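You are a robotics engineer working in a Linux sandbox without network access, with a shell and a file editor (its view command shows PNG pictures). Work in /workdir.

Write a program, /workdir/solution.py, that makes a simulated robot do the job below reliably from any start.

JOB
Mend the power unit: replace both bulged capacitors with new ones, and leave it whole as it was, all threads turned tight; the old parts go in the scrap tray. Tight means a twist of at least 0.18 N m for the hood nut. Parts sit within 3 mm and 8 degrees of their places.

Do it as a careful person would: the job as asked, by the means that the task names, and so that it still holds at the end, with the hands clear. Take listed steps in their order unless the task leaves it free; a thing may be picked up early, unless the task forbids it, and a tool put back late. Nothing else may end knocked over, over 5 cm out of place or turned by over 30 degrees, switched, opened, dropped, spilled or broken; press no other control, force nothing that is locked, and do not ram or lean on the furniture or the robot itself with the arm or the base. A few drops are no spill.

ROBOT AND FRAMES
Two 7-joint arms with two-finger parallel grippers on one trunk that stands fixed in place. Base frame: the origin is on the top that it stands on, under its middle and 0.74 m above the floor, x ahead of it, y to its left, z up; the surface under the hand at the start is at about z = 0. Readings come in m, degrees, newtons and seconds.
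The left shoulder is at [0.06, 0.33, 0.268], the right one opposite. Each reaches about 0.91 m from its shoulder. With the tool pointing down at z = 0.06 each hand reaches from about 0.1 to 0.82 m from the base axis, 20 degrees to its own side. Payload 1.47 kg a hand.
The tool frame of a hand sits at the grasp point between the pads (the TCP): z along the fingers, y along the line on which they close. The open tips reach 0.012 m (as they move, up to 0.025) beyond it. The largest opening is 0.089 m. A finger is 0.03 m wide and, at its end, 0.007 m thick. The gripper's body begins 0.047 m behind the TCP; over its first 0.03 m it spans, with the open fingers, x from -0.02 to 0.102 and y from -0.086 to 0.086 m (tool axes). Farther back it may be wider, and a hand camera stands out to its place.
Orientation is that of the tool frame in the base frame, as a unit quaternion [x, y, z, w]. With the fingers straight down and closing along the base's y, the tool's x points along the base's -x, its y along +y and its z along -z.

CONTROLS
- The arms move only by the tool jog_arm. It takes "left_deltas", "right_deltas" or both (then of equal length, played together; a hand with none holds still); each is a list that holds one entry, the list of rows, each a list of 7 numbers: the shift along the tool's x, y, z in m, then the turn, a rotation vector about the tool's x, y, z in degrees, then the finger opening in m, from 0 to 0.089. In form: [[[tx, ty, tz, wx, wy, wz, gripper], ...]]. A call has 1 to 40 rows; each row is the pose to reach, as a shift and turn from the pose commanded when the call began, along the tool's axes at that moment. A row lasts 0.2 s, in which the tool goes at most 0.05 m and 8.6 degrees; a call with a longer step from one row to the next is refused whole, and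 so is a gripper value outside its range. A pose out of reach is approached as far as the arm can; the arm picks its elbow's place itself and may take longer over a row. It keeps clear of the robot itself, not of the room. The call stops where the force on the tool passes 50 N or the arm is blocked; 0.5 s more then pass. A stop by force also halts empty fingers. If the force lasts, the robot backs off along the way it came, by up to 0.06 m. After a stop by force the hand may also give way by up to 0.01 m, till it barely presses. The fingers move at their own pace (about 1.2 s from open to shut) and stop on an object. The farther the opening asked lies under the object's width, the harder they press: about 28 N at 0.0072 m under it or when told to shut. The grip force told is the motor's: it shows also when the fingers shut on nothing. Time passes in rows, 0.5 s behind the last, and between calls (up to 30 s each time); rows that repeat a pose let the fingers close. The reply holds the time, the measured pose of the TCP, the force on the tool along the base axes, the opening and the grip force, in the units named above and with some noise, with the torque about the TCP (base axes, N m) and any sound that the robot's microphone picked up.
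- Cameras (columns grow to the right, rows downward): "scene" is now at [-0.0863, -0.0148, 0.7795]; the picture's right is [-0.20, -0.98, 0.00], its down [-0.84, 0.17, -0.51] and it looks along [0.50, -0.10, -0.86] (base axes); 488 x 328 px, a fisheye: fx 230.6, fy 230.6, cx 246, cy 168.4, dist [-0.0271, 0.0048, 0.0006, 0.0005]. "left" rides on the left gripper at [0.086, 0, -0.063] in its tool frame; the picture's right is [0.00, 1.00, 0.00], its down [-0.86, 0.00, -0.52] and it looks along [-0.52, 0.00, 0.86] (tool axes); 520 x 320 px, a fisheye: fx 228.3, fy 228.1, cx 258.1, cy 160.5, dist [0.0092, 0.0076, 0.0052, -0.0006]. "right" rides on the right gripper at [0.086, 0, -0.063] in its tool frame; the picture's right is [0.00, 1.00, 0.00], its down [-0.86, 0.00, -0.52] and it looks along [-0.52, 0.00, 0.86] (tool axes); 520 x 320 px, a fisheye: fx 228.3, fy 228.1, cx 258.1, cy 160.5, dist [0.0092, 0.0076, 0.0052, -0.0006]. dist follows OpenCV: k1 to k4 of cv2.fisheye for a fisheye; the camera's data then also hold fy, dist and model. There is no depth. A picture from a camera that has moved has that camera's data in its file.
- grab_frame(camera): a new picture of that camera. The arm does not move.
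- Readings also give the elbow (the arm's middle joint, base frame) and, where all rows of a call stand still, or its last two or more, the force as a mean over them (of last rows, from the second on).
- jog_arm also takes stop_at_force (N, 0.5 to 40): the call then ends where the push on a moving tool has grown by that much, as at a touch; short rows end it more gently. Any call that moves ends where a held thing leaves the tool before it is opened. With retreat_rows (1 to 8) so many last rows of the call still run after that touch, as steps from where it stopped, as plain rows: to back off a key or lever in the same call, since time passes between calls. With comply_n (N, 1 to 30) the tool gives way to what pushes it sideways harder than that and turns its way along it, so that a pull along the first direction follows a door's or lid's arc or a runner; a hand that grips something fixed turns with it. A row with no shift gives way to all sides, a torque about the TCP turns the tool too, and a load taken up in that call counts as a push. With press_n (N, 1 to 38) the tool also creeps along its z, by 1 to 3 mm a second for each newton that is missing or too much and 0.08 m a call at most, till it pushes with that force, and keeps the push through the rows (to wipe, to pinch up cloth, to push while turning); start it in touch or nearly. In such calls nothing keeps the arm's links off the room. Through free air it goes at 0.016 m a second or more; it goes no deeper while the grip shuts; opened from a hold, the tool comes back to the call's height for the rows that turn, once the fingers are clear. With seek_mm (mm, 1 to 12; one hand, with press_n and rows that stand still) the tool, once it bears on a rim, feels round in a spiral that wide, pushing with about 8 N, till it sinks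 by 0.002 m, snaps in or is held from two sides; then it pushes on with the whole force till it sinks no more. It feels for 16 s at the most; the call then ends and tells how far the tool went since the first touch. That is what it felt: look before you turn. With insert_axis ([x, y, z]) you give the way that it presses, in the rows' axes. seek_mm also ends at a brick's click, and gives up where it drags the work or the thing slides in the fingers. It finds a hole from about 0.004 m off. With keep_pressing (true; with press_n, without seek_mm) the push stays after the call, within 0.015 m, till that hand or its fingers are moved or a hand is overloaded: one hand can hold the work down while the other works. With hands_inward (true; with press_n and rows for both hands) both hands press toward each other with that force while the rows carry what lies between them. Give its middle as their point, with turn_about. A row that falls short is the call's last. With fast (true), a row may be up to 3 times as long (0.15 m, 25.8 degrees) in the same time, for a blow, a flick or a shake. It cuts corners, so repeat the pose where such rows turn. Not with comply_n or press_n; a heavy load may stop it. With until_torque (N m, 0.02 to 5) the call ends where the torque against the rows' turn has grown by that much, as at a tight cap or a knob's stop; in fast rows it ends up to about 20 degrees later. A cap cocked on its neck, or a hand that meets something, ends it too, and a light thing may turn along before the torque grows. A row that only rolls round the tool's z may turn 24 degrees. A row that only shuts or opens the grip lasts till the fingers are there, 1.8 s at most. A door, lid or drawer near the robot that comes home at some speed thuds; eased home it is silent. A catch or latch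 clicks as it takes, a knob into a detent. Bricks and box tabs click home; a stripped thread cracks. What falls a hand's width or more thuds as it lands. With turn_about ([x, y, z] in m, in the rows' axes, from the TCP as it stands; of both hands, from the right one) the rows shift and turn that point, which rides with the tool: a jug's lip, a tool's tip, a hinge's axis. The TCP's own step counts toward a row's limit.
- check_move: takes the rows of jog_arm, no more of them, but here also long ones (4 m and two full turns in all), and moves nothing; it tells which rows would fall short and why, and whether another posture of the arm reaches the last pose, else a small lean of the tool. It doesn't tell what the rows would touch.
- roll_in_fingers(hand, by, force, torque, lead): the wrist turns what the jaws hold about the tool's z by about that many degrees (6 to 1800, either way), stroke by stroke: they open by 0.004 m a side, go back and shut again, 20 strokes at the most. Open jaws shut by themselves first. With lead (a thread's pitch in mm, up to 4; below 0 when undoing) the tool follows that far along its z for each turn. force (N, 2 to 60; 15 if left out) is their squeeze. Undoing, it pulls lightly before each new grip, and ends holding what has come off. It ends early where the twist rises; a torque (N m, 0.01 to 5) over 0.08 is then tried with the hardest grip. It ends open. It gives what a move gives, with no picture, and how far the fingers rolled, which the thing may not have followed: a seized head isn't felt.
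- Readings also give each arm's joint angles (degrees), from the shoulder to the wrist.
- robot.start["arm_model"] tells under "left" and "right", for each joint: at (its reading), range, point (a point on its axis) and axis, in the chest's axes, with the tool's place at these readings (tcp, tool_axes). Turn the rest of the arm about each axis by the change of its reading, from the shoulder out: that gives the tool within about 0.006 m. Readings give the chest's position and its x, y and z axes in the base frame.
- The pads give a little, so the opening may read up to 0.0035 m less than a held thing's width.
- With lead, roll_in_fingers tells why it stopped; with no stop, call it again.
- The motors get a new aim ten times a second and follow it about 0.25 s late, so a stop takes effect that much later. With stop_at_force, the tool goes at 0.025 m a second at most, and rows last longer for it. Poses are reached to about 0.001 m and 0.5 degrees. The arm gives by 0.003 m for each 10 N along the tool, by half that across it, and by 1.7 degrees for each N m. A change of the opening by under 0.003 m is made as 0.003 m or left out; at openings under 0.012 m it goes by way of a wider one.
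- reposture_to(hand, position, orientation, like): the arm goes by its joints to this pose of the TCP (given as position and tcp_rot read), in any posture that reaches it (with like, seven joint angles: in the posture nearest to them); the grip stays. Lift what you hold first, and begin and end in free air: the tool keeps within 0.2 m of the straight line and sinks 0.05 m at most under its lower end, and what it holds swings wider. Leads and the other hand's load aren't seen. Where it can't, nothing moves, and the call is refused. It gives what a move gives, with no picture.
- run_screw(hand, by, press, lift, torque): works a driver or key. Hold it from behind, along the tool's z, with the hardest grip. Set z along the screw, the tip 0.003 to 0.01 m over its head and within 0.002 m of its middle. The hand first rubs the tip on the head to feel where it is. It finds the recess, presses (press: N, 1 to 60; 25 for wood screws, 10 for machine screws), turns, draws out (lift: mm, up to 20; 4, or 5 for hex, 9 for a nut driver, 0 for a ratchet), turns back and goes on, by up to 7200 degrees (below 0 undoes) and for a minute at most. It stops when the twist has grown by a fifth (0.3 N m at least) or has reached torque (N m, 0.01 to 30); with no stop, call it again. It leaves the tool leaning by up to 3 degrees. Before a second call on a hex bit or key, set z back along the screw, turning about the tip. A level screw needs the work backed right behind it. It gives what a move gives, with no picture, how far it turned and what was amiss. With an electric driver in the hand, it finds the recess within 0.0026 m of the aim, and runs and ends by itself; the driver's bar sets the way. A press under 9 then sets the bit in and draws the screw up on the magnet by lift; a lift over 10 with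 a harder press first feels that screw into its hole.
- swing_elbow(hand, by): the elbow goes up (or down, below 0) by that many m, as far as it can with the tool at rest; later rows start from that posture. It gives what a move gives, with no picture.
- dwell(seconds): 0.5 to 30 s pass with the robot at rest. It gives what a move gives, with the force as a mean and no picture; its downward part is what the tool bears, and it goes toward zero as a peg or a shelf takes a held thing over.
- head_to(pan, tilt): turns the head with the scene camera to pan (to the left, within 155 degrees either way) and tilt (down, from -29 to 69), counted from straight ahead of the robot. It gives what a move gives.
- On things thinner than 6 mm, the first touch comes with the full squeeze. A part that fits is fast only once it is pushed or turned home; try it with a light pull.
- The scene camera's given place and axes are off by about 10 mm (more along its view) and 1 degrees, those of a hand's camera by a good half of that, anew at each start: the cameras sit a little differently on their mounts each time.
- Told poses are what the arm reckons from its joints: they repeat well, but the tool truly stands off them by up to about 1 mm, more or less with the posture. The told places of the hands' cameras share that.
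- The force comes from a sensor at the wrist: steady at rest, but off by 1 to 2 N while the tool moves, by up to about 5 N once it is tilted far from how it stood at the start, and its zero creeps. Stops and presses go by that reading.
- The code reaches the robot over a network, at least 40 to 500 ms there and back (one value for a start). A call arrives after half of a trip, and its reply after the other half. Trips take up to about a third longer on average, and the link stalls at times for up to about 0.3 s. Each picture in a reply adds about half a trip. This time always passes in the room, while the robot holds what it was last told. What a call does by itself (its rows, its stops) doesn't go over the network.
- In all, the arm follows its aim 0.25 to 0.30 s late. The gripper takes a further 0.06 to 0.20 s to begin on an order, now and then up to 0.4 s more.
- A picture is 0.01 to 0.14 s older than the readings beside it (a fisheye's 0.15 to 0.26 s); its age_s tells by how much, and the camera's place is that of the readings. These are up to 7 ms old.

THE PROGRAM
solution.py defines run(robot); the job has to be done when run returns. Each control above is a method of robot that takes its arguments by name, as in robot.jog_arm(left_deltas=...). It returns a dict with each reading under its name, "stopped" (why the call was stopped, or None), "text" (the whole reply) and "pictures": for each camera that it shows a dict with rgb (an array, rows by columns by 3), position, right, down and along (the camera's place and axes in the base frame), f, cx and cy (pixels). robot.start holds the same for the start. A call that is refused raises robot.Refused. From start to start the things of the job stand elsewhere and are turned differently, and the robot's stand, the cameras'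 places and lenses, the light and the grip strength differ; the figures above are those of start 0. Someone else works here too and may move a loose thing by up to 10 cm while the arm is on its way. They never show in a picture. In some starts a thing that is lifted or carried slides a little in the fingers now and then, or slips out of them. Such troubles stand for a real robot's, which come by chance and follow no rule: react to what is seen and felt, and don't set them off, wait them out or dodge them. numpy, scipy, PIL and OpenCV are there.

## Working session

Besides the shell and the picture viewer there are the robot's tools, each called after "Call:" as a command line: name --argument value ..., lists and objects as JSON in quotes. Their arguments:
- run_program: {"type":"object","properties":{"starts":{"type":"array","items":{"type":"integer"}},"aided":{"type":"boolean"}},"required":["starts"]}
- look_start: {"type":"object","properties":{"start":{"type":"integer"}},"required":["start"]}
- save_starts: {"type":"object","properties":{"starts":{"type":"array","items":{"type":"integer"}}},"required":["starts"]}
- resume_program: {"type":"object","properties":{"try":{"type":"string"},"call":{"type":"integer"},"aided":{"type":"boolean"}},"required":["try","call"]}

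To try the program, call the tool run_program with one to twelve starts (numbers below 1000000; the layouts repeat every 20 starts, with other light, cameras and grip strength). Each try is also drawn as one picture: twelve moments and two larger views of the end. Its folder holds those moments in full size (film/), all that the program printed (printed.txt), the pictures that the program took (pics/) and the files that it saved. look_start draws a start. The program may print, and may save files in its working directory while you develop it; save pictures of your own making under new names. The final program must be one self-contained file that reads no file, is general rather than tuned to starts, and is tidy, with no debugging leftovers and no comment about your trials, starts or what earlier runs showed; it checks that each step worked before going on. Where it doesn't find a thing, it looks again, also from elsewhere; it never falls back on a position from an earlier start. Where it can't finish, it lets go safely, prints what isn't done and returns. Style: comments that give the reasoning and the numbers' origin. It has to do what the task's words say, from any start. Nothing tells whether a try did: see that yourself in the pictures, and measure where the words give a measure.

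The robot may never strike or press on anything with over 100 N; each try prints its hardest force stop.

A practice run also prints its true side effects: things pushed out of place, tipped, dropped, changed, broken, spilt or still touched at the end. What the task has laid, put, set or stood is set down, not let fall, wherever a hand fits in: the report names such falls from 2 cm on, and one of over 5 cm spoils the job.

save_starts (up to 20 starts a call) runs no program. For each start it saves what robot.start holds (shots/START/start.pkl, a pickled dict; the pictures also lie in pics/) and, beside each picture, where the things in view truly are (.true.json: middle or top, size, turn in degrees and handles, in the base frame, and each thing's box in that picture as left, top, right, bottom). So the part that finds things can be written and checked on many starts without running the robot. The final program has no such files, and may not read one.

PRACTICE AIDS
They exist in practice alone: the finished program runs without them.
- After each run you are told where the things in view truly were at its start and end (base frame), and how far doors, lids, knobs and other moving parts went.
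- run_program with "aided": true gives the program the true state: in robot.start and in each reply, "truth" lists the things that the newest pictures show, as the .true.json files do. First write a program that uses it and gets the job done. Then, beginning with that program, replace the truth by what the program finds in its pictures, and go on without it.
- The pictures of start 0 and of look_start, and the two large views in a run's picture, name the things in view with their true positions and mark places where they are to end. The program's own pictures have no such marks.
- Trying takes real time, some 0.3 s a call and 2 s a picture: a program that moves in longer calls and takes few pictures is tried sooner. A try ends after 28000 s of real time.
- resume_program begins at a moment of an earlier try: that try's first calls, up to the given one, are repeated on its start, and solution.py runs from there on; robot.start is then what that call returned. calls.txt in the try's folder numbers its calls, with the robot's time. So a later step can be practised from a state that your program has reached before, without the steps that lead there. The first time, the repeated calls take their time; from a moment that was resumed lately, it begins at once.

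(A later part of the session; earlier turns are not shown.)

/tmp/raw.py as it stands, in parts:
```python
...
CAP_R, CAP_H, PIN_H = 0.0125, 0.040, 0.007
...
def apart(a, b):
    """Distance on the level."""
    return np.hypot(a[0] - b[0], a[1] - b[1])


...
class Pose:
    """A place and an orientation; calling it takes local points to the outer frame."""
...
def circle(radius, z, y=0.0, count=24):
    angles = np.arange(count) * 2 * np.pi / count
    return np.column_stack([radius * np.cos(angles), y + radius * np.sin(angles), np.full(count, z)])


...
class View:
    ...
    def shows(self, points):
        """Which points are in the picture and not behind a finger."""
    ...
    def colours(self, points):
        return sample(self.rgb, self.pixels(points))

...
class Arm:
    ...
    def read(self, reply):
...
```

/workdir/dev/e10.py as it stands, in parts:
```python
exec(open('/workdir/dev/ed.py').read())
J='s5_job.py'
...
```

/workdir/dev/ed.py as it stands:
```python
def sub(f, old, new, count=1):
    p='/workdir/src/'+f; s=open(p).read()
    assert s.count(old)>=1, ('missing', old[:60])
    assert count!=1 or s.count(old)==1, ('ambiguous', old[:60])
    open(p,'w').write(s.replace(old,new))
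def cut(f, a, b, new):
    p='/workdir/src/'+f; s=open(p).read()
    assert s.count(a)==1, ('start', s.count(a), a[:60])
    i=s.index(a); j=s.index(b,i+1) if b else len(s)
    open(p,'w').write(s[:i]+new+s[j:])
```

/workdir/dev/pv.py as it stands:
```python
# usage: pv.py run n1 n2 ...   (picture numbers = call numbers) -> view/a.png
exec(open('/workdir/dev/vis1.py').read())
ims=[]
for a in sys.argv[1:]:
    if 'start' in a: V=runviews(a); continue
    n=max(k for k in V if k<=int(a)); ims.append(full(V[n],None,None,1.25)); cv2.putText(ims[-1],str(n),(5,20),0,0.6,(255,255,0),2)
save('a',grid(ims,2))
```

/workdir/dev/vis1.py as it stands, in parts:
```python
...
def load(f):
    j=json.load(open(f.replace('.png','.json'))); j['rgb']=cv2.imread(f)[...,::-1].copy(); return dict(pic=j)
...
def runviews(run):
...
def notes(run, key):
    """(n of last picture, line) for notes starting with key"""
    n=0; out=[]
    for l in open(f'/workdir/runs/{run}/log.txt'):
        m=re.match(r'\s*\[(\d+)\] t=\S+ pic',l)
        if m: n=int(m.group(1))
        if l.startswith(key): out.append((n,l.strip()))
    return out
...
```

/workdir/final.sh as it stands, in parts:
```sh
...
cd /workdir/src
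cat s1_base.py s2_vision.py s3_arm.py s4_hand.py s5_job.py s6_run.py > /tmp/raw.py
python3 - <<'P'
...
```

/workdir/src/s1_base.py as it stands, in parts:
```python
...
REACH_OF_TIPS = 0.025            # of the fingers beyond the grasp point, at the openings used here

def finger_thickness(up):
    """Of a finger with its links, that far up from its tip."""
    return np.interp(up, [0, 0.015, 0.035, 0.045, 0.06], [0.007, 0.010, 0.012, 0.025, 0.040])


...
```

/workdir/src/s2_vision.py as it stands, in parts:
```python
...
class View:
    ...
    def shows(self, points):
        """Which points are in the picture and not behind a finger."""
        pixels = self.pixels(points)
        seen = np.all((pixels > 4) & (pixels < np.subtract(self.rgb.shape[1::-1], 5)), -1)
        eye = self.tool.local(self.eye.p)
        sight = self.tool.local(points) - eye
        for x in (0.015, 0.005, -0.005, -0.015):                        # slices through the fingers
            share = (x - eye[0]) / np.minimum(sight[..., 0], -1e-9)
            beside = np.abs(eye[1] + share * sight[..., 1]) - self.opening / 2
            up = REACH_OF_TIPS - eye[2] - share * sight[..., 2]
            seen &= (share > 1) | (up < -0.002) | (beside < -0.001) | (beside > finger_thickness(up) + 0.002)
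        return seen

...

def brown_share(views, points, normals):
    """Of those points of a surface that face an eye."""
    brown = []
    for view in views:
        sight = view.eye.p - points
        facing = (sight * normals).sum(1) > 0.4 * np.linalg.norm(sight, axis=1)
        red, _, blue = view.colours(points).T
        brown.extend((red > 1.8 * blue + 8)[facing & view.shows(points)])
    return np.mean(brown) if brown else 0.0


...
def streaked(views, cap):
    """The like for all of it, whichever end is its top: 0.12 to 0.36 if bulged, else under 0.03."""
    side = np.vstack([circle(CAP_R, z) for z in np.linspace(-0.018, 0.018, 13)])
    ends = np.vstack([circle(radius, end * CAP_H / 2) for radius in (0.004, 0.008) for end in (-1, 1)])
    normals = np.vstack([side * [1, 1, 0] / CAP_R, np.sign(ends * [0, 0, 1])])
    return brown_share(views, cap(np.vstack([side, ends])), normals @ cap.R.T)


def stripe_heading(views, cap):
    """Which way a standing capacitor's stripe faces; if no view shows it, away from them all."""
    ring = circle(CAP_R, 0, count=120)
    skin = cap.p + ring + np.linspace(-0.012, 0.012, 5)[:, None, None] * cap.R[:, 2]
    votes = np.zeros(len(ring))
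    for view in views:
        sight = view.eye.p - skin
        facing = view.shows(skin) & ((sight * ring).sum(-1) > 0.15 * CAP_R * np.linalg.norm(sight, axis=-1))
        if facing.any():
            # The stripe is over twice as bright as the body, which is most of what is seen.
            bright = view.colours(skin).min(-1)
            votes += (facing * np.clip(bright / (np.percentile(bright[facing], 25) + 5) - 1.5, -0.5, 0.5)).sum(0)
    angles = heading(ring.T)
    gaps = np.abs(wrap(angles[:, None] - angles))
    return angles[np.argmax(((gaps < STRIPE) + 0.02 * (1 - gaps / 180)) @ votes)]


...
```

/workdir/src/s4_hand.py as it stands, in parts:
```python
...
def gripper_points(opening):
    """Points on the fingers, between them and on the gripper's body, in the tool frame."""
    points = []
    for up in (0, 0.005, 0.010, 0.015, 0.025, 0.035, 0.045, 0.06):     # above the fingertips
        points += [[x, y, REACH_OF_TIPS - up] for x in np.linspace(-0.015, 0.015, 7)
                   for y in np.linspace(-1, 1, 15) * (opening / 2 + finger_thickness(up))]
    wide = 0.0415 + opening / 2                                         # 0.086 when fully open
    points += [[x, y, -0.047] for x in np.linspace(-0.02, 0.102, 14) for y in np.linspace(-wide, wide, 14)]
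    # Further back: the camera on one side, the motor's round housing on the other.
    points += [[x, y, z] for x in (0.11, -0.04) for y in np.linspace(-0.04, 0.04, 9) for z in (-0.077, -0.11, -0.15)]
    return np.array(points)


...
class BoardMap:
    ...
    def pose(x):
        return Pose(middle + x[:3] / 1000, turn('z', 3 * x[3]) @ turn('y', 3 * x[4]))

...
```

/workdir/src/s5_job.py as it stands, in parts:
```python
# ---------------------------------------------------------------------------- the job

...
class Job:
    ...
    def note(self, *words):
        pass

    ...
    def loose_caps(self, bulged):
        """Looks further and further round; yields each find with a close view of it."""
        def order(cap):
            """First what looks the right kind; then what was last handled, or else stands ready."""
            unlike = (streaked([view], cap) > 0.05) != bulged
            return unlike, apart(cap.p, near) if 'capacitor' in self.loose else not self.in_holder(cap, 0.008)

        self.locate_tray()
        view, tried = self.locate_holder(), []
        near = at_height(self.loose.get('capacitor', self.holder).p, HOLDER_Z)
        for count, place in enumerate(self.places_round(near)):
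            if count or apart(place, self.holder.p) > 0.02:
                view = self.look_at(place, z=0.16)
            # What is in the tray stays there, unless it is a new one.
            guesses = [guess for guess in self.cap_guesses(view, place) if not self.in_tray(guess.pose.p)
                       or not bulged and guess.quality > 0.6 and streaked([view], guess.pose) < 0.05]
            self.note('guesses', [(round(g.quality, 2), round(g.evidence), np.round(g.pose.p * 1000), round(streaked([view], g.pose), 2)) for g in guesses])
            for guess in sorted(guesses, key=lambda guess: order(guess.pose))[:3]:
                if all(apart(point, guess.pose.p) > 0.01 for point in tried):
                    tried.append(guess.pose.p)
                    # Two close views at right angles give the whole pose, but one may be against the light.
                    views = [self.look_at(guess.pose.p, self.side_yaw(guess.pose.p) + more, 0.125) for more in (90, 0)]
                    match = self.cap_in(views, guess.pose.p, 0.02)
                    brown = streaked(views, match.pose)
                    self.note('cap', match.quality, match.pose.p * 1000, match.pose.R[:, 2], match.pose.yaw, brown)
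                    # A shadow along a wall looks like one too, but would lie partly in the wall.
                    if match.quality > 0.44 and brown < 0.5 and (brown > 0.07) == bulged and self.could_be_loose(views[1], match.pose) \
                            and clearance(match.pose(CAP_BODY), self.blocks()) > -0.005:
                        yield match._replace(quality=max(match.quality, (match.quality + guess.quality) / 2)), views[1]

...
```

```bash
cd /workdir; cat > dev/g10.py <<'P'
exec(open('/workdir/dev/vis1.py').read())
import os
def pts(views,cap):
    side = np.vstack([circle(CAP_R, z) for z in np.linspace(-0.018, 0.018, 13)])
    ends = np.vstack([circle(radius, end * CAP_H / 2) for radius in (0.004, 0.008) for end in (-1, 1)])
    normals = np.vstack([side * [1, 1, 0] / CAP_R, np.sign(ends * [0, 0, 1])])@cap.R.T
    points=cap(np.vstack([side,ends])); out=[]
    for view in views:
        sight = view.eye.p - points
        facing = (sight * normals).sum(1) > 0.4 * np.linalg.norm(sight, axis=1)
        out.append(view.colours(points)[facing & view.shows(points)])
    return np.vstack(out)
rows=[]
for d in sorted(glob.glob('/workdir/runs/02[0-6]_*')+glob.glob('/workdir/runs/01[89]_*')):
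    run=d.split('/')[-1]
    if not os.path.exists(d+'/views.pkl'): continue
    N=notes(run,'* cap ')
    if not N: continue
    V=runviews(run); seen=[]
    for n,l in N:
        x=[float(a) for a in re.findall(r'-?\d+\.?\d*(?:e-\d+)?',l)]; q,p,ax=x[0],np.array(x[1:4])/1000,np.array(x[4:7]); ax/=np.linalg.norm(ax)
        vs=[V[m] for m in sorted(V) if m<=n][-2:]
        if not vs[-1].truth or q<0.44: continue
        tru=[t['name'] for t in vs[-1].truth if 'capacitor' in t['name'] and 'centre' in t and apart(t['centre'],p)<0.008]
        if sum(apart(s,p)<0.003 for s in seen)>=3: continue
        seen.append(p)
        a=np.cross(ax,[0.3,0.2,1]); a/=np.linalg.norm(a)
        rows.append((run,n,q,tru[0] if tru else 'none',pts(vs,Pose(p,np.column_stack([a,np.cross(ax,a),ax])))))
pickle.dump(rows,open('/workdir/dev/brown.pkl','wb')); print(len(rows))
P
python3 dev/g10.py; python3 - <<'P'
import pickle, numpy as np
rows=pickle.load(open('/workdir/dev/brown.pkl','rb'))
np.set_printoptions(suppress=True, linewidth=200, precision=2)
for kind in ('bulged capacitor','capacitor','none'):
    print(kind)
    for run,n,q,k,c in rows:
        if k!=kind: continue
        r,g,b=c.T; warm=r>1.8*b+8
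        if warm.mean()>0.015:
            print('  ',run,n,q,'warm %.2f'%warm.mean(),'g/r',np.percentile(g[warm]/r[warm],[10,50,90]),'hue',np.percentile((g-b)[warm]/(r-b)[warm],[10,50,90]),'r',np.percentile(r[warm],[10,50,90]).round())
P
```

```text
453
bulged capacitor
   023_start102 628 0.6 warm 0.12 g/r [0.49 0.57 0.61] hue [0.4  0.42 0.44] r [ 45.  66. 115.]
   023_start104 221 0.59 warm 0.34 g/r [0.49 0.53 0.6 ] hue [0.37 0.41 0.43] r [33. 64. 96.]
   023_start105 258 0.47 warm 0.10 g/r [0.53 0.55 0.58] hue [0.43 0.45 0.46] r [ 36.  63. 105.]
   023_start105 262 0.69 warm 0.12 g/r [0.52 0.57 0.63] hue [0.42 0.44 0.46] r [ 45.  53. 104.]
   023_start105 292 0.61 warm 0.19 g/r [0.53 0.55 0.65] hue [0.44 0.45 0.46] r [ 59.  80. 103.]
   023_start105 311 0.61 warm 0.18 g/r [0.53 0.55 0.61] hue [0.43 0.44 0.45] r [ 74.  96. 108.]
   023_start105 330 0.61 warm 0.18 g/r [0.54 0.55 0.62] hue [0.43 0.44 0.45] r [ 81.  97. 120.]
   023_start106 200 0.76 warm 0.26 g/r [0.51 0.54 0.61] hue [0.4  0.42 0.44] r [48. 61. 81.]
   023_start107 320 0.64 warm 0.19 g/r [0.55 0.58 0.64] hue [0.41 0.44 0.46] r [ 68. 119. 155.]
   023_start107 490 0.65 warm 0.23 g/r [0.54 0.58 0.64] hue [0.41 0.44 0.46] r [ 79. 113. 143.]
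   023_start110 151 0.61 warm 0.35 g/r [0.5  0.55 0.62] hue [0.39 0.41 0.44] r [ 43.  64. 120.]
   023_start110 179 0.67 warm 0.35 g/r [0.49 0.57 0.59] hue [0.39 0.41 0.43] r [ 50.  75. 114.]
   023_start110 209 0.57 warm 0.33 g/r [0.5  0.55 0.6 ] hue [0.39 0.41 0.44] r [ 45.  65. 131.]
capacitor
   020_start106 240 0.51 warm 0.03 g/r [0.78 0.79 0.81] hue [0.66 0.69 0.74] r [24. 26. 29.]
   020_start106 268 0.64 warm 0.04 g/r [0.74 0.76 0.78] hue [0.62 0.66 0.68] r [22. 23. 24.]
   024_start123 336 0.48 warm 0.03 g/r [0.7  0.73 0.74] hue [0.49 0.51 0.55] r [76. 82. 88.]
   024_start126 311 0.84 warm 0.04 g/r [0.75 0.78 0.8 ] hue [0.58 0.6  0.64] r [51. 69. 79.]
   024_start126 461 0.81 warm 0.06 g/r [0.63 0.67 0.74] hue [0.52 0.54 0.57] r [44. 49. 56.]
   026_start146 227 0.75 warm 0.08 g/r [0.73 0.8  0.81] hue [0.56 0.64 0.68] r [ 28.  80. 101.]
   026_start146 233 0.67 warm 0.07 g/r [0.74 0.77 0.82] hue [0.56 0.6  0.71] r [32. 39. 90.]
   026_start146 237 0.73 warm 0.09 g/r [0.74 0.77 0.82] hue [0.57 0.64 0.66] r [ 33.  67. 111.]
   026_start146 359 0.56 warm 0.05 g/r [0.68 0.71 0.73] hue [0.58 0.62 0.66] r [21. 23. 25.]
   026_start155 187 0.75 warm 0.05 g/r [0.67 0.71 0.74] hue [0.51 0.54 0.58] r [28. 30. 33.]
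none
   018_start65 248 0.48 warm 0.09 g/r [0.64 0.69 0.77] hue [0.53 0.57 0.63] r [44. 49. 66.]
   018_start67 209 0.47 warm 0.36 g/r [0.64 0.7  0.83] hue [0.51 0.54 0.72] r [ 45. 102. 116.]
   018_start72 179 0.44 warm 0.74 g/r [0.69 0.72 0.76] hue [0.51 0.54 0.57] r [ 54. 106. 153.]
   018_start72 185 0.48 warm 0.85 g/r [0.7  0.73 0.77] hue [0.68 0.71 0.74] r [ 54. 106. 148.]
   020_start102 220 0.48 warm 0.46 g/r [0.64 0.69 0.8 ] hue [0.56 0.67 0.73] r [ 34. 111. 146.]
   020_start103 206 0.48 warm 0.62 g/r [0.69 0.72 0.75] hue [0.53 0.54 0.55] r [ 73. 106. 139.]
   020_start106 244 0.45 warm 0.62 g/r [0.69 0.71 0.74] hue [0.52 0.54 0.57] r [ 45.  80. 129.]
   020_start106 254 0.49 warm 0.77 g/r [0.7  0.73 0.78] hue [0.67 0.7  0.72] r [ 69.  96. 137.]
   020_start106 260 0.44 warm 0.24 g/r [0.57 0.6  0.69] hue [0.47 0.5  0.52] r [55. 69. 91.]
   020_start107 209 0.47 warm 0.40 g/r [0.68 0.71 0.81] hue [0.66 0.7  0.77] r [ 68. 113. 249.]
   020_start108 151 0.45 warm 0.63 g/r [0.61 0.65 0.7 ] hue [0.46 0.48 0.49] r [ 54. 102. 157.]
   020_start108 210 0.48 warm 0.66 g/r [0.61 0.65 0.72] hue [0.46 0.48 0.5 ] r [ 61.  98. 170.]
   020_start111 148 0.48 warm 0.84 g/r [0.66 0.7  0.73] hue [0.5  0.53 0.56] r [ 39. 100. 159.]
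   020_start111 230 0.44 warm 0.82 g/r [0.66 0.7  0.74] hue [0.5  0.53 0.55] r [ 73. 107. 162.]
   020_start111 250 0.5 warm 0.32 g/r [0.56 0.6  0.73] hue [0.47 0.49 0.51] r [ 64.  97. 137.]
   020_start111 260 0.66 warm 0.18 g/r [0.49 0.57 0.67] hue [0.41 0.47 0.51] r [33. 41. 56.]
   020_start111 275 0.68 warm 0.23 g/r [0.52 0.59 0.68] hue [0.43 0.47 0.51] r [35. 43. 59.]
   020_start111 291 0.69 warm 0.22 g/r [0.51 0.63 0.73] hue [0.43 0.48 0.56] r [33. 44. 53.]
   022_start100 120 0.45 warm 0.25 g/r [0.56 0.59 0.65] hue [0.46 0.48 0.5 ] r [ 53.  71. 110.]
   022_start100 126 0.44 warm 0.24 g/r [0.56 0.58 0.71] hue [0.46 0.48 0.5 ] r [ 71.  93. 129.]
   022_start100 138 0.54 warm 0.52 g/r [0.63 0.68 0.76] hue [0.53 0.65 0.7 ] r [ 23.  83. 179.]
   022_start100 211 0.45 warm 0.75 g/r [0.66 0.69 0.72] hue [0.5  0.52 0.54] r [ 61. 102. 139.]
   022_start100 255 0.45 warm 0.02 g/r [0.75 0.76 0.77] hue [0.5  0.53 0.54] r [82. 94. 98.]
   022_start100 265 0.48 warm 0.06 g/r [0.71 0.73 0.74] hue [0.5  0.51 0.52] r [67. 76. 81.]
   022_start100 287 0.69 warm 0.15 g/r [0.51 0.57 0.65] hue [0.43 0.46 0.49] r [29. 35. 39.]
   022_start100 307 0.58 warm 0.29 g/r [0.56 0.59 0.68] hue [0.46 0.47 0.48] r [ 44.  96. 108.]
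   022_start100 361 0.48 warm 0.70 g/r [0.66 0.69 0.72] hue [0.5  0.51 0.53] r [ 72.  95. 130.]
   022_start100 427 0.49 warm 0.86 g/r [0.66 0.69 0.71] hue [0.5  0.51 0.53] r [ 47. 102. 146.]
   022_start100 471 0.45 warm 0.76 g/r [0.66 0.69 0.71] hue [0.5  0.51 0.53] r [ 63. 105. 150.]
   022_start100 488 0.48 warm 0.76 g/r [0.66 0.69 0.72] hue [0.5  0.51 0.53] r [ 77. 101. 151.]
   022_start106 252 0.48 warm 0.73 g/r [0.68 0.71 0.74] hue [0.52 0.54 0.56] r [ 56.  76. 139.]
   022_start111 258 0.46 warm 0.84 g/r [0.67 0.7  0.74] hue [0.51 0.54 0.56] r [ 61. 135. 186.]
   022_start111 262 0.44 warm 0.28 g/r [0.56 0.59 0.72] hue [0.47 0.49 0.51] r [ 76.  86. 140.]
   022_start111 268 0.49 warm 0.82 g/r [0.65 0.7  0.75] hue [0.64 0.68 0.71] r [ 65. 105. 154.]
   022_start111 276 0.47 warm 0.77 g/r [0.67 0.7  0.74] hue [0.5  0.54 0.56] r [ 51. 105. 148.]
   022_start111 280 0.44 warm 0.62 g/r [0.67 0.7  0.73] hue [0.51 0.53 0.56] r [ 91. 137. 186.]
   022_start112 189 0.47 warm 0.07 g/r [0.72 0.77 0.86] hue [0.69 0.72 0.86] r [ 10.  14. 167.]
   022_start115 241 0.45 warm 0.61 g/r [0.65 0.69 0.73] hue [0.5  0.52 0.54] r [ 37.  84. 157.]
   022_start116 152 0.45 warm 0.81 g/r [0.67 0.69 0.72] hue [0.49 0.51 0.53] r [ 55. 104. 160.]
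   022_start116 212 0.46 warm 0.81 g/r [0.67 0.7  0.73] hue [0.5  0.51 0.53] r [ 53. 104. 154.]
   022_start116 218 0.45 warm 0.74 g/r [0.66 0.69 0.72] hue [0.5  0.51 0.53] r [ 52. 101. 192.]
   022_start117 147 0.46 warm 0.84 g/r [0.65 0.68 0.71] hue [0.49 0.51 0.54] r [ 46.  95. 148.]
   022_start118 130 0.66 warm 0.21 g/r [0.55 0.65 0.75] hue [0.49 0.52 0.55] r [29. 39. 77.]
   022_start118 147 0.64 warm 0.20 g/r [0.53 0.6  0.73] hue [0.47 0.52 0.55] r [31. 38. 47.]
   022_start118 153 0.75 warm 0.17 g/r [0.48 0.62 0.71] hue [0.44 0.5  0.54] r [26. 32. 43.]
   022_start119 167 0.44 warm 0.81 g/r [0.71 0.73 0.76] hue [0.53 0.54 0.56] r [ 57. 156. 186.]
   023_start102 413 0.44 warm 0.12 g/r [0.58 0.59 0.72] hue [0.47 0.49 0.51] r [ 66. 108. 117.]
   023_start102 467 0.5 warm 0.50 g/r [0.64 0.68 0.79] hue [0.56 0.67 0.72] r [ 32. 108. 163.]
   023_start102 493 0.5 warm 0.49 g/r [0.65 0.69 0.81] hue [0.59 0.67 0.72] r [ 34. 121. 157.]
   023_start102 584 0.45 warm 0.15 g/r [0.57 0.6  0.69] hue [0.47 0.49 0.52] r [ 66.  71. 116.]
   023_start102 656 0.45 warm 0.73 g/r [0.6  0.7  0.74] hue [0.51 0.53 0.57] r [ 38.  86. 150.]
   023_start106 150 0.71 warm 0.10 g/r [0.52 0.59 0.65] hue [0.43 0.48 0.52] r [19. 24. 26.]
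   023_start106 154 0.72 warm 0.12 g/r [0.5  0.63 0.68] hue [0.44 0.47 0.51] r [25. 30. 36.]
   023_start106 158 0.45 warm 0.13 g/r [0.58 0.61 0.71] hue [0.48 0.5  0.52] r [59. 61. 92.]
   023_start106 196 0.46 warm 0.72 g/r [0.69 0.72 0.74] hue [0.52 0.54 0.56] r [ 46.  91. 142.]
   023_start107 326 0.49 warm 0.38 g/r [0.6  0.62 0.64] hue [0.49 0.5  0.52] r [125. 159. 186.]
   023_start107 352 0.5 warm 0.18 g/r [0.61 0.63 0.71] hue [0.48 0.5  0.51] r [118. 136. 150.]
   023_start107 378 0.45 warm 0.17 g/r [0.6  0.62 0.74] hue [0.49 0.5  0.53] r [ 86.  92. 165.]
   023_start107 456 0.46 warm 0.38 g/r [0.68 0.75 0.82] hue [0.59 0.72 0.77] r [ 46. 126. 233.]
   023_start107 552 0.56 warm 0.25 g/r [0.6  0.62 0.64] hue [0.48 0.5  0.52] r [ 66. 126. 155.]
   023_start107 556 0.5 warm 0.38 g/r [0.6  0.62 0.65] hue [0.49 0.5  0.51] r [121. 147. 171.]
   023_start107 576 0.46 warm 0.16 g/r [0.59 0.61 0.7 ] hue [0.5  0.51 0.52] r [ 91.  97. 151.]
   023_start107 624 0.44 warm 0.31 g/r [0.66 0.74 0.79] hue [0.56 0.57 0.72] r [ 33. 101. 136.]
   023_start110 147 0.6 warm 0.28 g/r [0.59 0.6  0.63] hue [0.46 0.47 0.48] r [ 65. 117. 142.]
   024_start123 170 0.48 warm 0.53 g/r [0.56 0.7  0.73] hue [0.41 0.64 0.68] r [ 59. 102. 178.]
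   024_start123 244 0.46 warm 0.85 g/r [0.66 0.69 0.73] hue [0.5  0.52 0.54] r [ 51. 113. 164.]
   024_start123 248 0.46 warm 0.85 g/r [0.65 0.69 0.74] hue [0.64 0.66 0.69] r [ 75. 119. 182.]
   024_start123 385 0.5 warm 0.42 g/r [0.57 0.58 0.67] hue [0.46 0.47 0.49] r [131. 145. 174.]
   024_start123 393 0.44 warm 0.48 g/r [0.56 0.58 0.73] hue [0.46 0.48 0.49] r [103. 131. 153.]
   024_start123 411 0.45 warm 0.18 g/r [0.55 0.58 0.67] hue [0.45 0.47 0.49] r [ 88.  97. 144.]
   024_start123 417 0.59 warm 0.29 g/r [0.5  0.57 0.67] hue [0.44 0.48 0.55] r [44. 57. 89.]
   024_start123 423 0.47 warm 0.83 g/r [0.65 0.69 0.72] hue [0.5  0.52 0.54] r [ 49. 114. 179.]
   024_start126 291 0.52 warm 0.03 g/r [0.5  0.65 0.77] hue [0.45 0.62 0.63] r [ 7. 19. 37.]
   024_start126 297 0.46 warm 0.56 g/r [0.68 0.71 0.74] hue [0.5  0.54 0.57] r [ 66.  87. 147.]
   024_start126 332 0.44 warm 0.81 g/r [0.67 0.71 0.74] hue [0.51 0.54 0.57] r [ 41.  85. 144.]
   024_start126 356 0.46 warm 0.14 g/r [0.55 0.6  0.7 ] hue [0.46 0.49 0.51] r [ 59.  63. 113.]
   024_start126 362 0.49 warm 0.83 g/r [0.68 0.72 0.77] hue [0.66 0.69 0.72] r [ 54.  95. 144.]
   024_start128 203 0.45 warm 0.47 g/r [0.69 0.73 0.76] hue [0.53 0.56 0.6 ] r [ 56.  75. 131.]
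   024_start128 207 0.47 warm 0.47 g/r [0.62 0.73 0.82] hue [0.55 0.71 0.75] r [ 25.  69. 125.]
   024_start131 232 0.46 warm 0.76 g/r [0.68 0.71 0.76] hue [0.53 0.54 0.57] r [ 74.  97. 187.]
   024_start131 248 0.45 warm 0.87 g/r [0.69 0.72 0.74] hue [0.53 0.55 0.57] r [ 65. 130. 192.]
   024_start131 258 0.51 warm 0.83 g/r [0.7  0.73 0.78] hue [0.67 0.7  0.73] r [ 65. 109. 161.]
   024_start131 335 0.44 warm 0.17 g/r [0.56 0.59 0.69] hue [0.48 0.49 0.51] r [ 67.  69. 137.]
   024_start132 273 0.46 warm 0.78 g/r [0.65 0.68 0.71] hue [0.49 0.5  0.52] r [ 82. 110. 156.]
   024_start132 289 0.48 warm 0.72 g/r [0.66 0.69 0.71] hue [0.49 0.51 0.52] r [102. 126. 201.]
   024_start132 316 0.44 warm 0.28 g/r [0.54 0.56 0.72] hue [0.44 0.46 0.48] r [ 79.  82. 136.]
   024_start132 322 0.45 warm 0.70 g/r [0.66 0.68 0.71] hue [0.49 0.5  0.52] r [ 72. 111. 189.]
   024_start138 227 0.45 warm 0.74 g/r [0.71 0.73 0.77] hue [0.54 0.55 0.57] r [ 64. 114. 162.]
   024_start139 271 0.48 warm 0.78 g/r [0.67 0.7  0.73] hue [0.49 0.52 0.55] r [ 52.  99. 168.]
   024_start139 275 0.44 warm 0.76 g/r [0.65 0.69 0.72] hue [0.5  0.52 0.55] r [ 47. 103. 176.]
   024_start139 362 0.44 warm 0.71 g/r [0.65 0.69 0.71] hue [0.5  0.52 0.54] r [ 54.  93. 174.]
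   024_start139 396 0.52 warm 0.38 g/r [0.6  0.67 0.71] hue [0.5  0.52 0.59] r [ 25.  77. 164.]
   024_start139 404 0.65 warm 0.15 g/r [0.49 0.56 0.65] hue [0.4  0.45 0.52] r [26. 36. 42.]
   024_start139 442 0.46 warm 0.44 g/r [0.57 0.59 0.69] hue [0.44 0.47 0.49] r [111. 130. 157.]
   026_start140 223 0.57 warm 0.52 g/r [0.69 0.71 0.75] hue [0.52 0.54 0.57] r [ 50. 108. 150.]
   026_start145 171 0.53 warm 0.35 g/r [0.72 0.75 0.82] hue [0.69 0.71 0.73] r [ 74. 111. 181.]
   026_start145 187 0.56 warm 0.37 g/r [0.68 0.73 0.81] hue [0.67 0.71 0.73] r [ 72.  96. 153.]
   026_start145 204 0.55 warm 0.35 g/r [0.68 0.74 0.81] hue [0.67 0.7  0.73] r [ 77.  97. 129.]
   026_start145 222 0.5 warm 0.37 g/r [0.68 0.74 0.8 ] hue [0.67 0.72 0.73] r [ 82. 103. 185.]
   026_start145 327 0.44 warm 0.06 g/r [0.81 0.83 0.84] hue [0.72 0.75 0.75] r [107. 116. 131.]
   026_start146 241 0.53 warm 0.66 g/r [0.64 0.71 0.74] hue [0.51 0.53 0.55] r [ 53. 105. 135.]
   026_start146 247 0.47 warm 0.16 g/r [0.58 0.63 0.7 ] hue [0.46 0.48 0.5 ] r [ 75.  93. 115.]
   026_start146 251 0.45 warm 0.72 g/r [0.64 0.71 0.74] hue [0.51 0.53 0.55] r [ 55. 113. 152.]
   026_start146 261 0.55 warm 0.71 g/r [0.65 0.71 0.75] hue [0.51 0.53 0.55] r [ 62. 113. 167.]
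   026_start146 267 0.45 warm 0.18 g/r [0.56 0.59 0.72] hue [0.48 0.49 0.5 ] r [ 66.  70. 100.]
   026_start146 295 0.5 warm 0.67 g/r [0.68 0.71 0.75] hue [0.51 0.53 0.55] r [ 42. 111. 152.]
   026_start146 315 0.45 warm 0.20 g/r [0.59 0.61 0.65] hue [0.47 0.49 0.51] r [ 68.  80. 113.]
   026_start146 319 0.46 warm 0.78 g/r [0.64 0.71 0.74] hue [0.51 0.52 0.55] r [ 66. 125. 164.]
   026_start146 335 0.46 warm 0.14 g/r [0.58 0.6  0.65] hue [0.47 0.49 0.51] r [ 73.  89. 117.]
   026_start146 379 0.45 warm 0.13 g/r [0.59 0.63 0.67] hue [0.47 0.49 0.5 ] r [ 72.  80. 117.]
   026_start146 383 0.45 warm 0.74 g/r [0.61 0.72 0.75] hue [0.51 0.53 0.54] r [ 40. 115. 146.]
   026_start146 399 0.45 warm 0.78 g/r [0.68 0.71 0.75] hue [0.51 0.53 0.55] r [ 49. 117. 151.]
   026_start146 444 0.49 warm 0.83 g/r [0.67 0.7  0.75] hue [0.66 0.68 0.7 ] r [ 65. 101. 144.]
   026_start146 448 0.53 warm 0.89 g/r [0.67 0.71 0.8 ] hue [0.66 0.69 0.71] r [ 57.  84. 108.]
   026_start146 515 0.48 warm 0.81 g/r [0.59 0.72 0.75] hue [0.51 0.52 0.54] r [ 32. 110. 143.]
   026_start147 225 0.61 warm 0.30 g/r [0.64 0.76 0.81] hue [0.53 0.7  0.72] r [ 39. 107. 139.]
   026_start147 229 0.44 warm 0.75 g/r [0.68 0.71 0.74] hue [0.5  0.52 0.54] r [ 61. 112. 152.]
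   026_start149 224 0.46 warm 0.37 g/r [0.56 0.58 0.65] hue [0.45 0.47 0.48] r [ 61.  93. 142.]
   026_start155 274 0.48 warm 0.61 g/r [0.67 0.7  0.75] hue [0.52 0.54 0.56] r [ 70.  99. 176.]
   026_start157 152 0.57 warm 0.70 g/r [0.65 0.68 0.72] hue [0.5  0.53 0.55] r [ 53.  82. 160.]
   026_start157 164 0.47 warm 0.81 g/r [0.63 0.68 0.71] hue [0.5  0.52 0.55] r [ 44.  82. 174.]
   026_start157 172 0.6 warm 0.19 g/r [0.5  0.57 0.65] hue [0.41 0.46 0.49] r [ 32.  45. 127.]
   026_start157 198 0.45 warm 0.05 g/r [0.7  0.72 0.74] hue [0.48 0.52 0.56] r [54. 59. 68.]
   026_start157 212 0.47 warm 0.46 g/r [0.65 0.68 0.72] hue [0.5  0.52 0.55] r [ 65.  96. 164.]
   026_start157 232 0.48 warm 0.38 g/r [0.57 0.58 0.62] hue [0.46 0.47 0.49] r [100. 129. 146.]
   026_start157 238 0.5 warm 0.03 g/r [0.75 0.76 0.76] hue [0.5  0.52 0.54] r [103. 116. 120.]
   026_start157 242 0.48 warm 0.38 g/r [0.57 0.58 0.62] hue [0.45 0.47 0.48] r [107. 138. 161.]
   026_start157 262 0.52 warm 0.29 g/r [0.55 0.59 0.67] hue [0.45 0.47 0.5 ] r [ 68. 101. 132.]
   026_start157 276 0.47 warm 0.28 g/r [0.68 0.71 0.74] hue [0.56 0.59 0.61] r [ 79. 140. 200.]
   026_start157 280 0.47 warm 0.18 g/r [0.67 0.69 0.73] hue [0.56 0.57 0.6 ] r [ 79. 139. 162.]
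   026_start157 290 0.44 warm 0.03 g/r [0.69 0.71 0.73] hue [0.57 0.59 0.59] r [107. 139. 162.]
   026_start157 310 0.53 warm 0.75 g/r [0.65 0.69 0.72] hue [0.49 0.52 0.55] r [ 44.  93. 153.]
   026_start157 326 0.48 warm 0.80 g/r [0.64 0.68 0.71] hue [0.5  0.53 0.54] r [ 56.  89. 182.]
   026_start157 330 0.46 warm 0.15 g/r [0.56 0.6  0.7 ] hue [0.46 0.48 0.5 ] r [ 70.  75. 124.]
   026_start157 347 0.46 warm 0.81 g/r [0.66 0.69 0.72] hue [0.5  0.53 0.55] r [ 44. 101. 174.]
   026_start157 357 0.46 warm 0.73 g/r [0.65 0.68 0.72] hue [0.5  0.52 0.55] r [ 59.  85. 152.]
   026_start157 365 0.44 warm 0.71 g/r [0.65 0.69 0.71] hue [0.5  0.53 0.54] r [ 49. 109. 172.]
   026_start157 377 0.48 warm 0.36 g/r [0.66 0.73 0.75] hue [0.65 0.68 0.71] r [ 78. 104. 162.]
   026_start157 395 0.49 warm 0.82 g/r [0.64 0.68 0.71] hue [0.5  0.52 0.54] r [ 57.  96. 151.]
   026_start157 431 0.45 warm 0.84 g/r [0.66 0.69 0.71] hue [0.5  0.52 0.54] r [ 56. 112. 177.]
   026_start157 435 0.45 warm 0.17 g/r [0.54 0.58 0.72] hue [0.46 0.47 0.5 ] r [ 65.  79. 135.]
   026_start157 461 0.5 warm 0.37 g/r [0.65 0.71 0.74] hue [0.64 0.68 0.71] r [ 75. 107. 158.]
   026_start157 475 0.47 warm 0.38 g/r [0.56 0.58 0.66] hue [0.46 0.48 0.49] r [ 95. 113. 136.]
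   026_start157 485 0.48 warm 0.03 g/r [0.75 0.76 0.77] hue [0.5  0.54 0.55] r [113. 124. 126.]
   026_start157 502 0.45 warm 0.82 g/r [0.65 0.68 0.71] hue [0.49 0.52 0.55] r [ 57.  96. 164.]
   026_start157 516 0.45 warm 0.26 g/r [0.66 0.69 0.73] hue [0.51 0.53 0.56] r [ 44.  89. 165.]
   026_start157 526 0.44 warm 0.79 g/r [0.65 0.68 0.71] hue [0.5  0.52 0.55] r [ 53.  94. 177.]
   026_start157 534 0.63 warm 0.23 g/r [0.52 0.59 0.72] hue [0.43 0.47 0.51] r [35. 43. 94.]
   026_start157 580 0.48 warm 0.31 g/r [0.7  0.73 0.82] hue [0.67 0.69 0.71] r [ 83. 115. 170.]
   026_start157 590 0.46 warm 0.44 g/r [0.56 0.59 0.71] hue [0.45 0.47 0.49] r [104. 129. 146.]
   026_start157 656 0.46 warm 0.60 g/r [0.72 0.75 0.77] hue [0.49 0.52 0.55] r [ 58.  80. 103.]
```

```bash
cd /workdir; python3 - <<'P'
import pickle, numpy as np
rows=pickle.load(open('/workdir/dev/brown.pkl','rb'))
np.set_printoptions(suppress=True, linewidth=200, precision=3)
for lim in (0.66,0.68,0.7):
    print(lim)
    for name,sel in (('bulged',lambda k,q:k=='bulged capacitor'),('new',lambda k,q:k=='capacitor'),('none q>.62',lambda k,q:k=='none' and q>0.62)):
        s=np.sort([np.mean((c[:,0]>1.8*c[:,2]+8)&(c[:,1]<lim*c[:,0])) for run,n,q,k,c in rows if sel(k,q)])
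        print('  ',name,len(s),s[-6:] if name=='new' else s[s>0][:14])
P
```

```text
0.66
   bulged 13 [0.097 0.114 0.115 0.168 0.173 0.173 0.177 0.212 0.258 0.327 0.337 0.341 0.346]
   new 217 [0.005 0.005 0.009 0.01  0.014 0.023]
   none q>.62 14 [0.09  0.092 0.109 0.111 0.12  0.14  0.14  0.145 0.158 0.163 0.176]
0.68
   bulged 13 [0.097 0.118 0.125 0.178 0.182 0.183 0.183 0.216 0.262 0.327 0.337 0.346 0.346]
   new 217 [0.01  0.01  0.01  0.013 0.014 0.028]
   none q>.62 14 [0.092 0.104 0.125 0.127 0.135 0.145 0.145 0.149 0.163 0.167 0.195]
0.7
   bulged 13 [0.101 0.118 0.125 0.183 0.183 0.183 0.186 0.216 0.262 0.327 0.337 0.346 0.346]
   new 217 [0.01  0.01  0.014 0.021 0.024 0.041]
   none q>.62 14 [0.096 0.109 0.14  0.145 0.154 0.154 0.163 0.163 0.172 0.186 0.217]
```

```bash
cd /workdir; python3 - <<'P'
exec(open('/workdir/dev/ed.py').read())
# brown test
cut('s2_vision.py','def brown_share(','def stripe_heading(','''def warm_shares(views, points, normals):
    """Of a surface, where it faces an eye: the share that has a warm colour, and that is brown.

    Light from the wood or the tray warms pale things too, but leaves more green in them."""
    seen = []
    for view in views:
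        sight = view.eye.p - points
        facing = (sight * normals).sum(1) > 0.4 * np.linalg.norm(sight, axis=1)
        seen.append(view.colours(points)[facing & view.shows(points)])
    red, green, blue = np.vstack(seen).T
    warm = red > 1.8 * blue + 8
    return np.array([warm.sum(), (warm & (green < 0.66 * red)).sum()]) / max(len(warm), 1)


def stained(views, cap):
    """Share of a capacitor's top that is stained from leaking: 0.6 if it is bulged, else none."""
    top = np.vstack([circle(radius, CAP_H / 2) for radius in (0.003, 0.005, 0.007, 0.0085)])
    return warm_shares(views, cap(top), cap.R[:, 2])[0]


def looks_bulged(views, cap):
    """By all of it, whichever end is its top; None if it has too much of the wood's or tray's colour.

    A bulged one is brown by 0.09 to 0.35, a new one by 0.02 at most."""
    side = np.vstack([circle(CAP_R, z) for z in np.linspace(-0.018, 0.018, 13)])
    ends = np.vstack([circle(radius, end * CAP_H / 2) for radius in (0.004, 0.008) for end in (-1, 1)])
    normals = np.vstack([side * [1, 1, 0] / CAP_R, np.sign(ends * [0, 0, 1])])
    warm, brown = warm_shares(views, cap(np.vstack([side, ends])), normals @ cap.R.T)
    bulged = bool(brown > 0.05)
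    return bulged if warm < (0.5 if bulged else 0.25) else None


''')
sub('s5_job.py',"""            unlike = (streaked([view], cap) > 0.05) != bulged
""","""            unlike = looks_bulged([view], cap) != bulged
""")
sub('s5_job.py',"guess.quality > 0.6 and streaked([view], guess.pose) < 0.05]","guess.quality > 0.6 and looks_bulged([view], guess.pose) is False]")
sub('s5_job.py',"round(streaked([view], g.pose), 2))","looks_bulged([view], g.pose))")
sub('s5_job.py',"""                    brown = streaked(views, match.pose)
                    self.note('cap', match.quality, match.pose.p * 1000, match.pose.R[:, 2], match.pose.yaw, brown)
""","""                    self.note('cap', match.quality, match.pose.p * 1000, match.pose.R[:, 2], match.pose.yaw, looks_bulged(views, match.pose))
""")
sub('s5_job.py',"if match.quality > 0.44 and brown < 0.5 and (brown > 0.07) == bulged and self","if match.quality > 0.44 and looks_bulged(views, match.pose) == bulged and self")
# finger model
cut('s1_base.py','def finger_thickness(','# ------','''def finger_thickness(up, x):
    """Of a finger, that far up from its tip and x from its middle: a plate, a block behind it, then links."""
    block = 0.0145 if abs(x) < 0.008 else 0.007
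    return np.interp(up, [0.008, 0.010, 0.035, 0.045, 0.06], [0.007, block, block, 0.025, 0.040])


''')
sub('s2_vision.py',"finger_thickness(up) + 0.002","finger_thickness(up, x) + 0.002")
sub('s4_hand.py',"""        points += [[x, y, REACH_OF_TIPS - up] for x in np.linspace(-0.015, 0.015, 7)
                   for y in np.linspace(-1, 1, 15) * (opening / 2 + finger_thickness(up))]""","""        points += [[x, y, REACH_OF_TIPS - up] for x in (-0.015, -0.011, -0.007, 0, 0.007, 0.011, 0.015)
                   for y in np.linspace(-1, 1, 15) * (opening / 2 + finger_thickness(up, x))]""")
P
grep -h 'tray share' -r runs/02[3-6]*/log.txt | wc -l
python3 - <<'P'
import glob,re,numpy as np
d=[]
for f in sorted(glob.glob('/workdir/runs/02[2-6]*/log.txt')):
    prev=None; scr=False
    for l in open(f):
        if l.startswith('* scrap'): scr=True
        if l.startswith('* tray share'):
            s=float(l.split()[-1])
            if prev is not None: d.append((scr,round(s-prev,3),round(prev,3),f.split('/')[-2]))
            prev=s; scr=False
print(sorted(x[1] for x in d if x[0])[:25]); print([x[1:] for x in d if not x[0] and abs(x[1])>0.003], sum(not x[0] for x in d))
P
```

```text
89
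[0.037, 0.042, 0.046, 0.077, 0.077, 0.077, 0.079, 0.079, 0.08, 0.08, 0.08, 0.08, 0.08, 0.081, 0.082, 0.082, 0.083, 0.083, 0.083, 0.083, 0.083, 0.083, 0.083, 0.084, 0.085]
[(0.1, 0.0, '024_start128'), (0.094, 0.0, '024_start138'), (0.04, 0.13, '026_start145'), (0.061, 0.036, '026_start157')] 13
```

```bash
cd /workdir; python3 dev/pv.py 026_start141 345 347 349 351 026_start144 96 102; python3 - <<'P'
exec(open('/workdir/dev/vis1.py').read())
for run,ns,name in (('026_start141',(345,347,349,351),'hood'),('026_start144',(96,102),'bar')):
    V=runviews(run)
    for n in ns:
        v=V[max(k for k in V if k<=n)]
        print(n,v.tool.p,[{k:t[k] for k in ('name','centre','yaw','tilt') if k in t} for t in v.truth if name in t['name'] and 'nut' not in t['name']])
P
grep -n 'DROP\|locate\|^[a-z]' runs/026_start140/log.txt | sed -n 1,60p | cut -c1-150 | tail -32
```

```text
345 [0.4  0.15 0.18] [{'name': 'vented hood', 'centre': [0.398, 0.152, 0.078], 'yaw': -53.0, 'tilt': 20}]
347 [0.4  0.05 0.18] [{'name': 'vented hood', 'centre': [0.398, 0.152, 0.078], 'yaw': -53.0, 'tilt': 20}]
349 [0.4  0.25 0.18] [{'name': 'vented hood', 'centre': [0.398, 0.152, 0.078], 'yaw': -53.0, 'tilt': 20}]
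351 [0.38 0.07 0.18] [{'name': 'vented hood', 'centre': [0.398, 0.152, 0.078], 'yaw': -53.0, 'tilt': 20}]
96 [0.41 0.14 0.16] [{'name': 'clamp bar', 'centre': [0.416, 0.141, 0.067], 'yaw': -50.0, 'tilt': 171}]
102 [0.45 0.1  0.13] [{'name': 'clamp bar', 'centre': [0.416, 0.141, 0.067], 'yaw': -50.0, 'tilt': 171}]
588:* locate clamp bar 0.98 [395.68 436.47  16.  ] 90.02 [-0.  0.  1.]
606:== DROP clamp bar [  0. -18. 118.]
608:put back: the part slipped out of the fingers
614:* locate clamp bar 0.77 [399.12 100.65  99.47] 0.99 [0.01 0.01 1.  ]
619:* locate clamp bar 0.76 [400.09 100.91  99.47] 0.40 [0.01 0.01 1.  ]
626:* locate clamp bar 0.78 [398.95 100.68  99.47] 0.99 [0.01 0.01 1.  ]
650:* locate clamp bar 0.98 [395.49 436.31  16.  ] 89.74 [-0. -0.  1.]
673:* locate clamp bar 0.96 [399.99  99.96  75.15] 0.09046 [-0.  0.  1.]
681:* locate hood 0.93 [394.76 304.3   59.  ] 89.83 [-0.  0.  1.]
703:* locate hood 0.85 [399.96  99.3   76.89] -0.01329 [-0. -0.  1.]
711:* locate left nut 0.98 [345.49 396.78  21.  ] 93.66 [0. 0. 1.]
724:== DROP left nut [  0.  99. 133.]
726:put back: the part slipped out of the fingers
734:* locate left nut 0.49 [400.09 191.79 118.7 ] 108.94 [-0.01 -0.    1.  ]
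739:* locate left nut 0.79 [402.13 195.    90.  ] -3.90 [-0. -0.  1.]
742:* locate left nut 0.88 [402.03 191.35  97.59] -177.83 [ 0.21 -0.58  0.78]
744:put back: the left nut is not in its place
750:* locate left nut 0.88 [401.9  191.3   97.59] 177.19 [ 0.21 -0.58  0.78]
758:put back: the fingers closed on 0.014 m instead of 0.026 m
766:* locate left nut 0.30 [390.98 191.32  97.59] 178.11 [ 0.21 -0.58  0.78]
771:* locate left nut 0.79 [398.71 195.48  24.05] 107.63 [ 0.65 -0.74  0.15]
774:* locate left nut 0.81 [396.9  204.62  24.05] 78.43 [ 0.65 -0.74  0.15]
776:put back: the left nut is not in its place
782:* locate left nut 0.80 [398.14 197.51  24.05] 67.39 [ 0.65 -0.74  0.15]
785:* locate left nut 0.81 [396.95 203.18  24.05] 87.49 [ 0.65 -0.74  0.15]
787:put back: the left nut is not in its place
793:* locate left nut 0.80 [398.05 198.13  24.05] 126.04 [ 0.65 -0.74  0.15]
796:* locate left nut 0.82 [397.17 202.44  24.05] 85.30 [ 0.65 -0.74  0.15]
804:* locate right nut 0.98 [444.5  395.71  21.  ] 86.46 [0. 0. 1.]
816:== DROP right nut [ 20.  71. 140.]
818:put back: the part slipped out of the fingers
825:* locate right nut 0.41 [418.18 168.89 124.6 ] 91.84 [ 0. -0.  1.]
```

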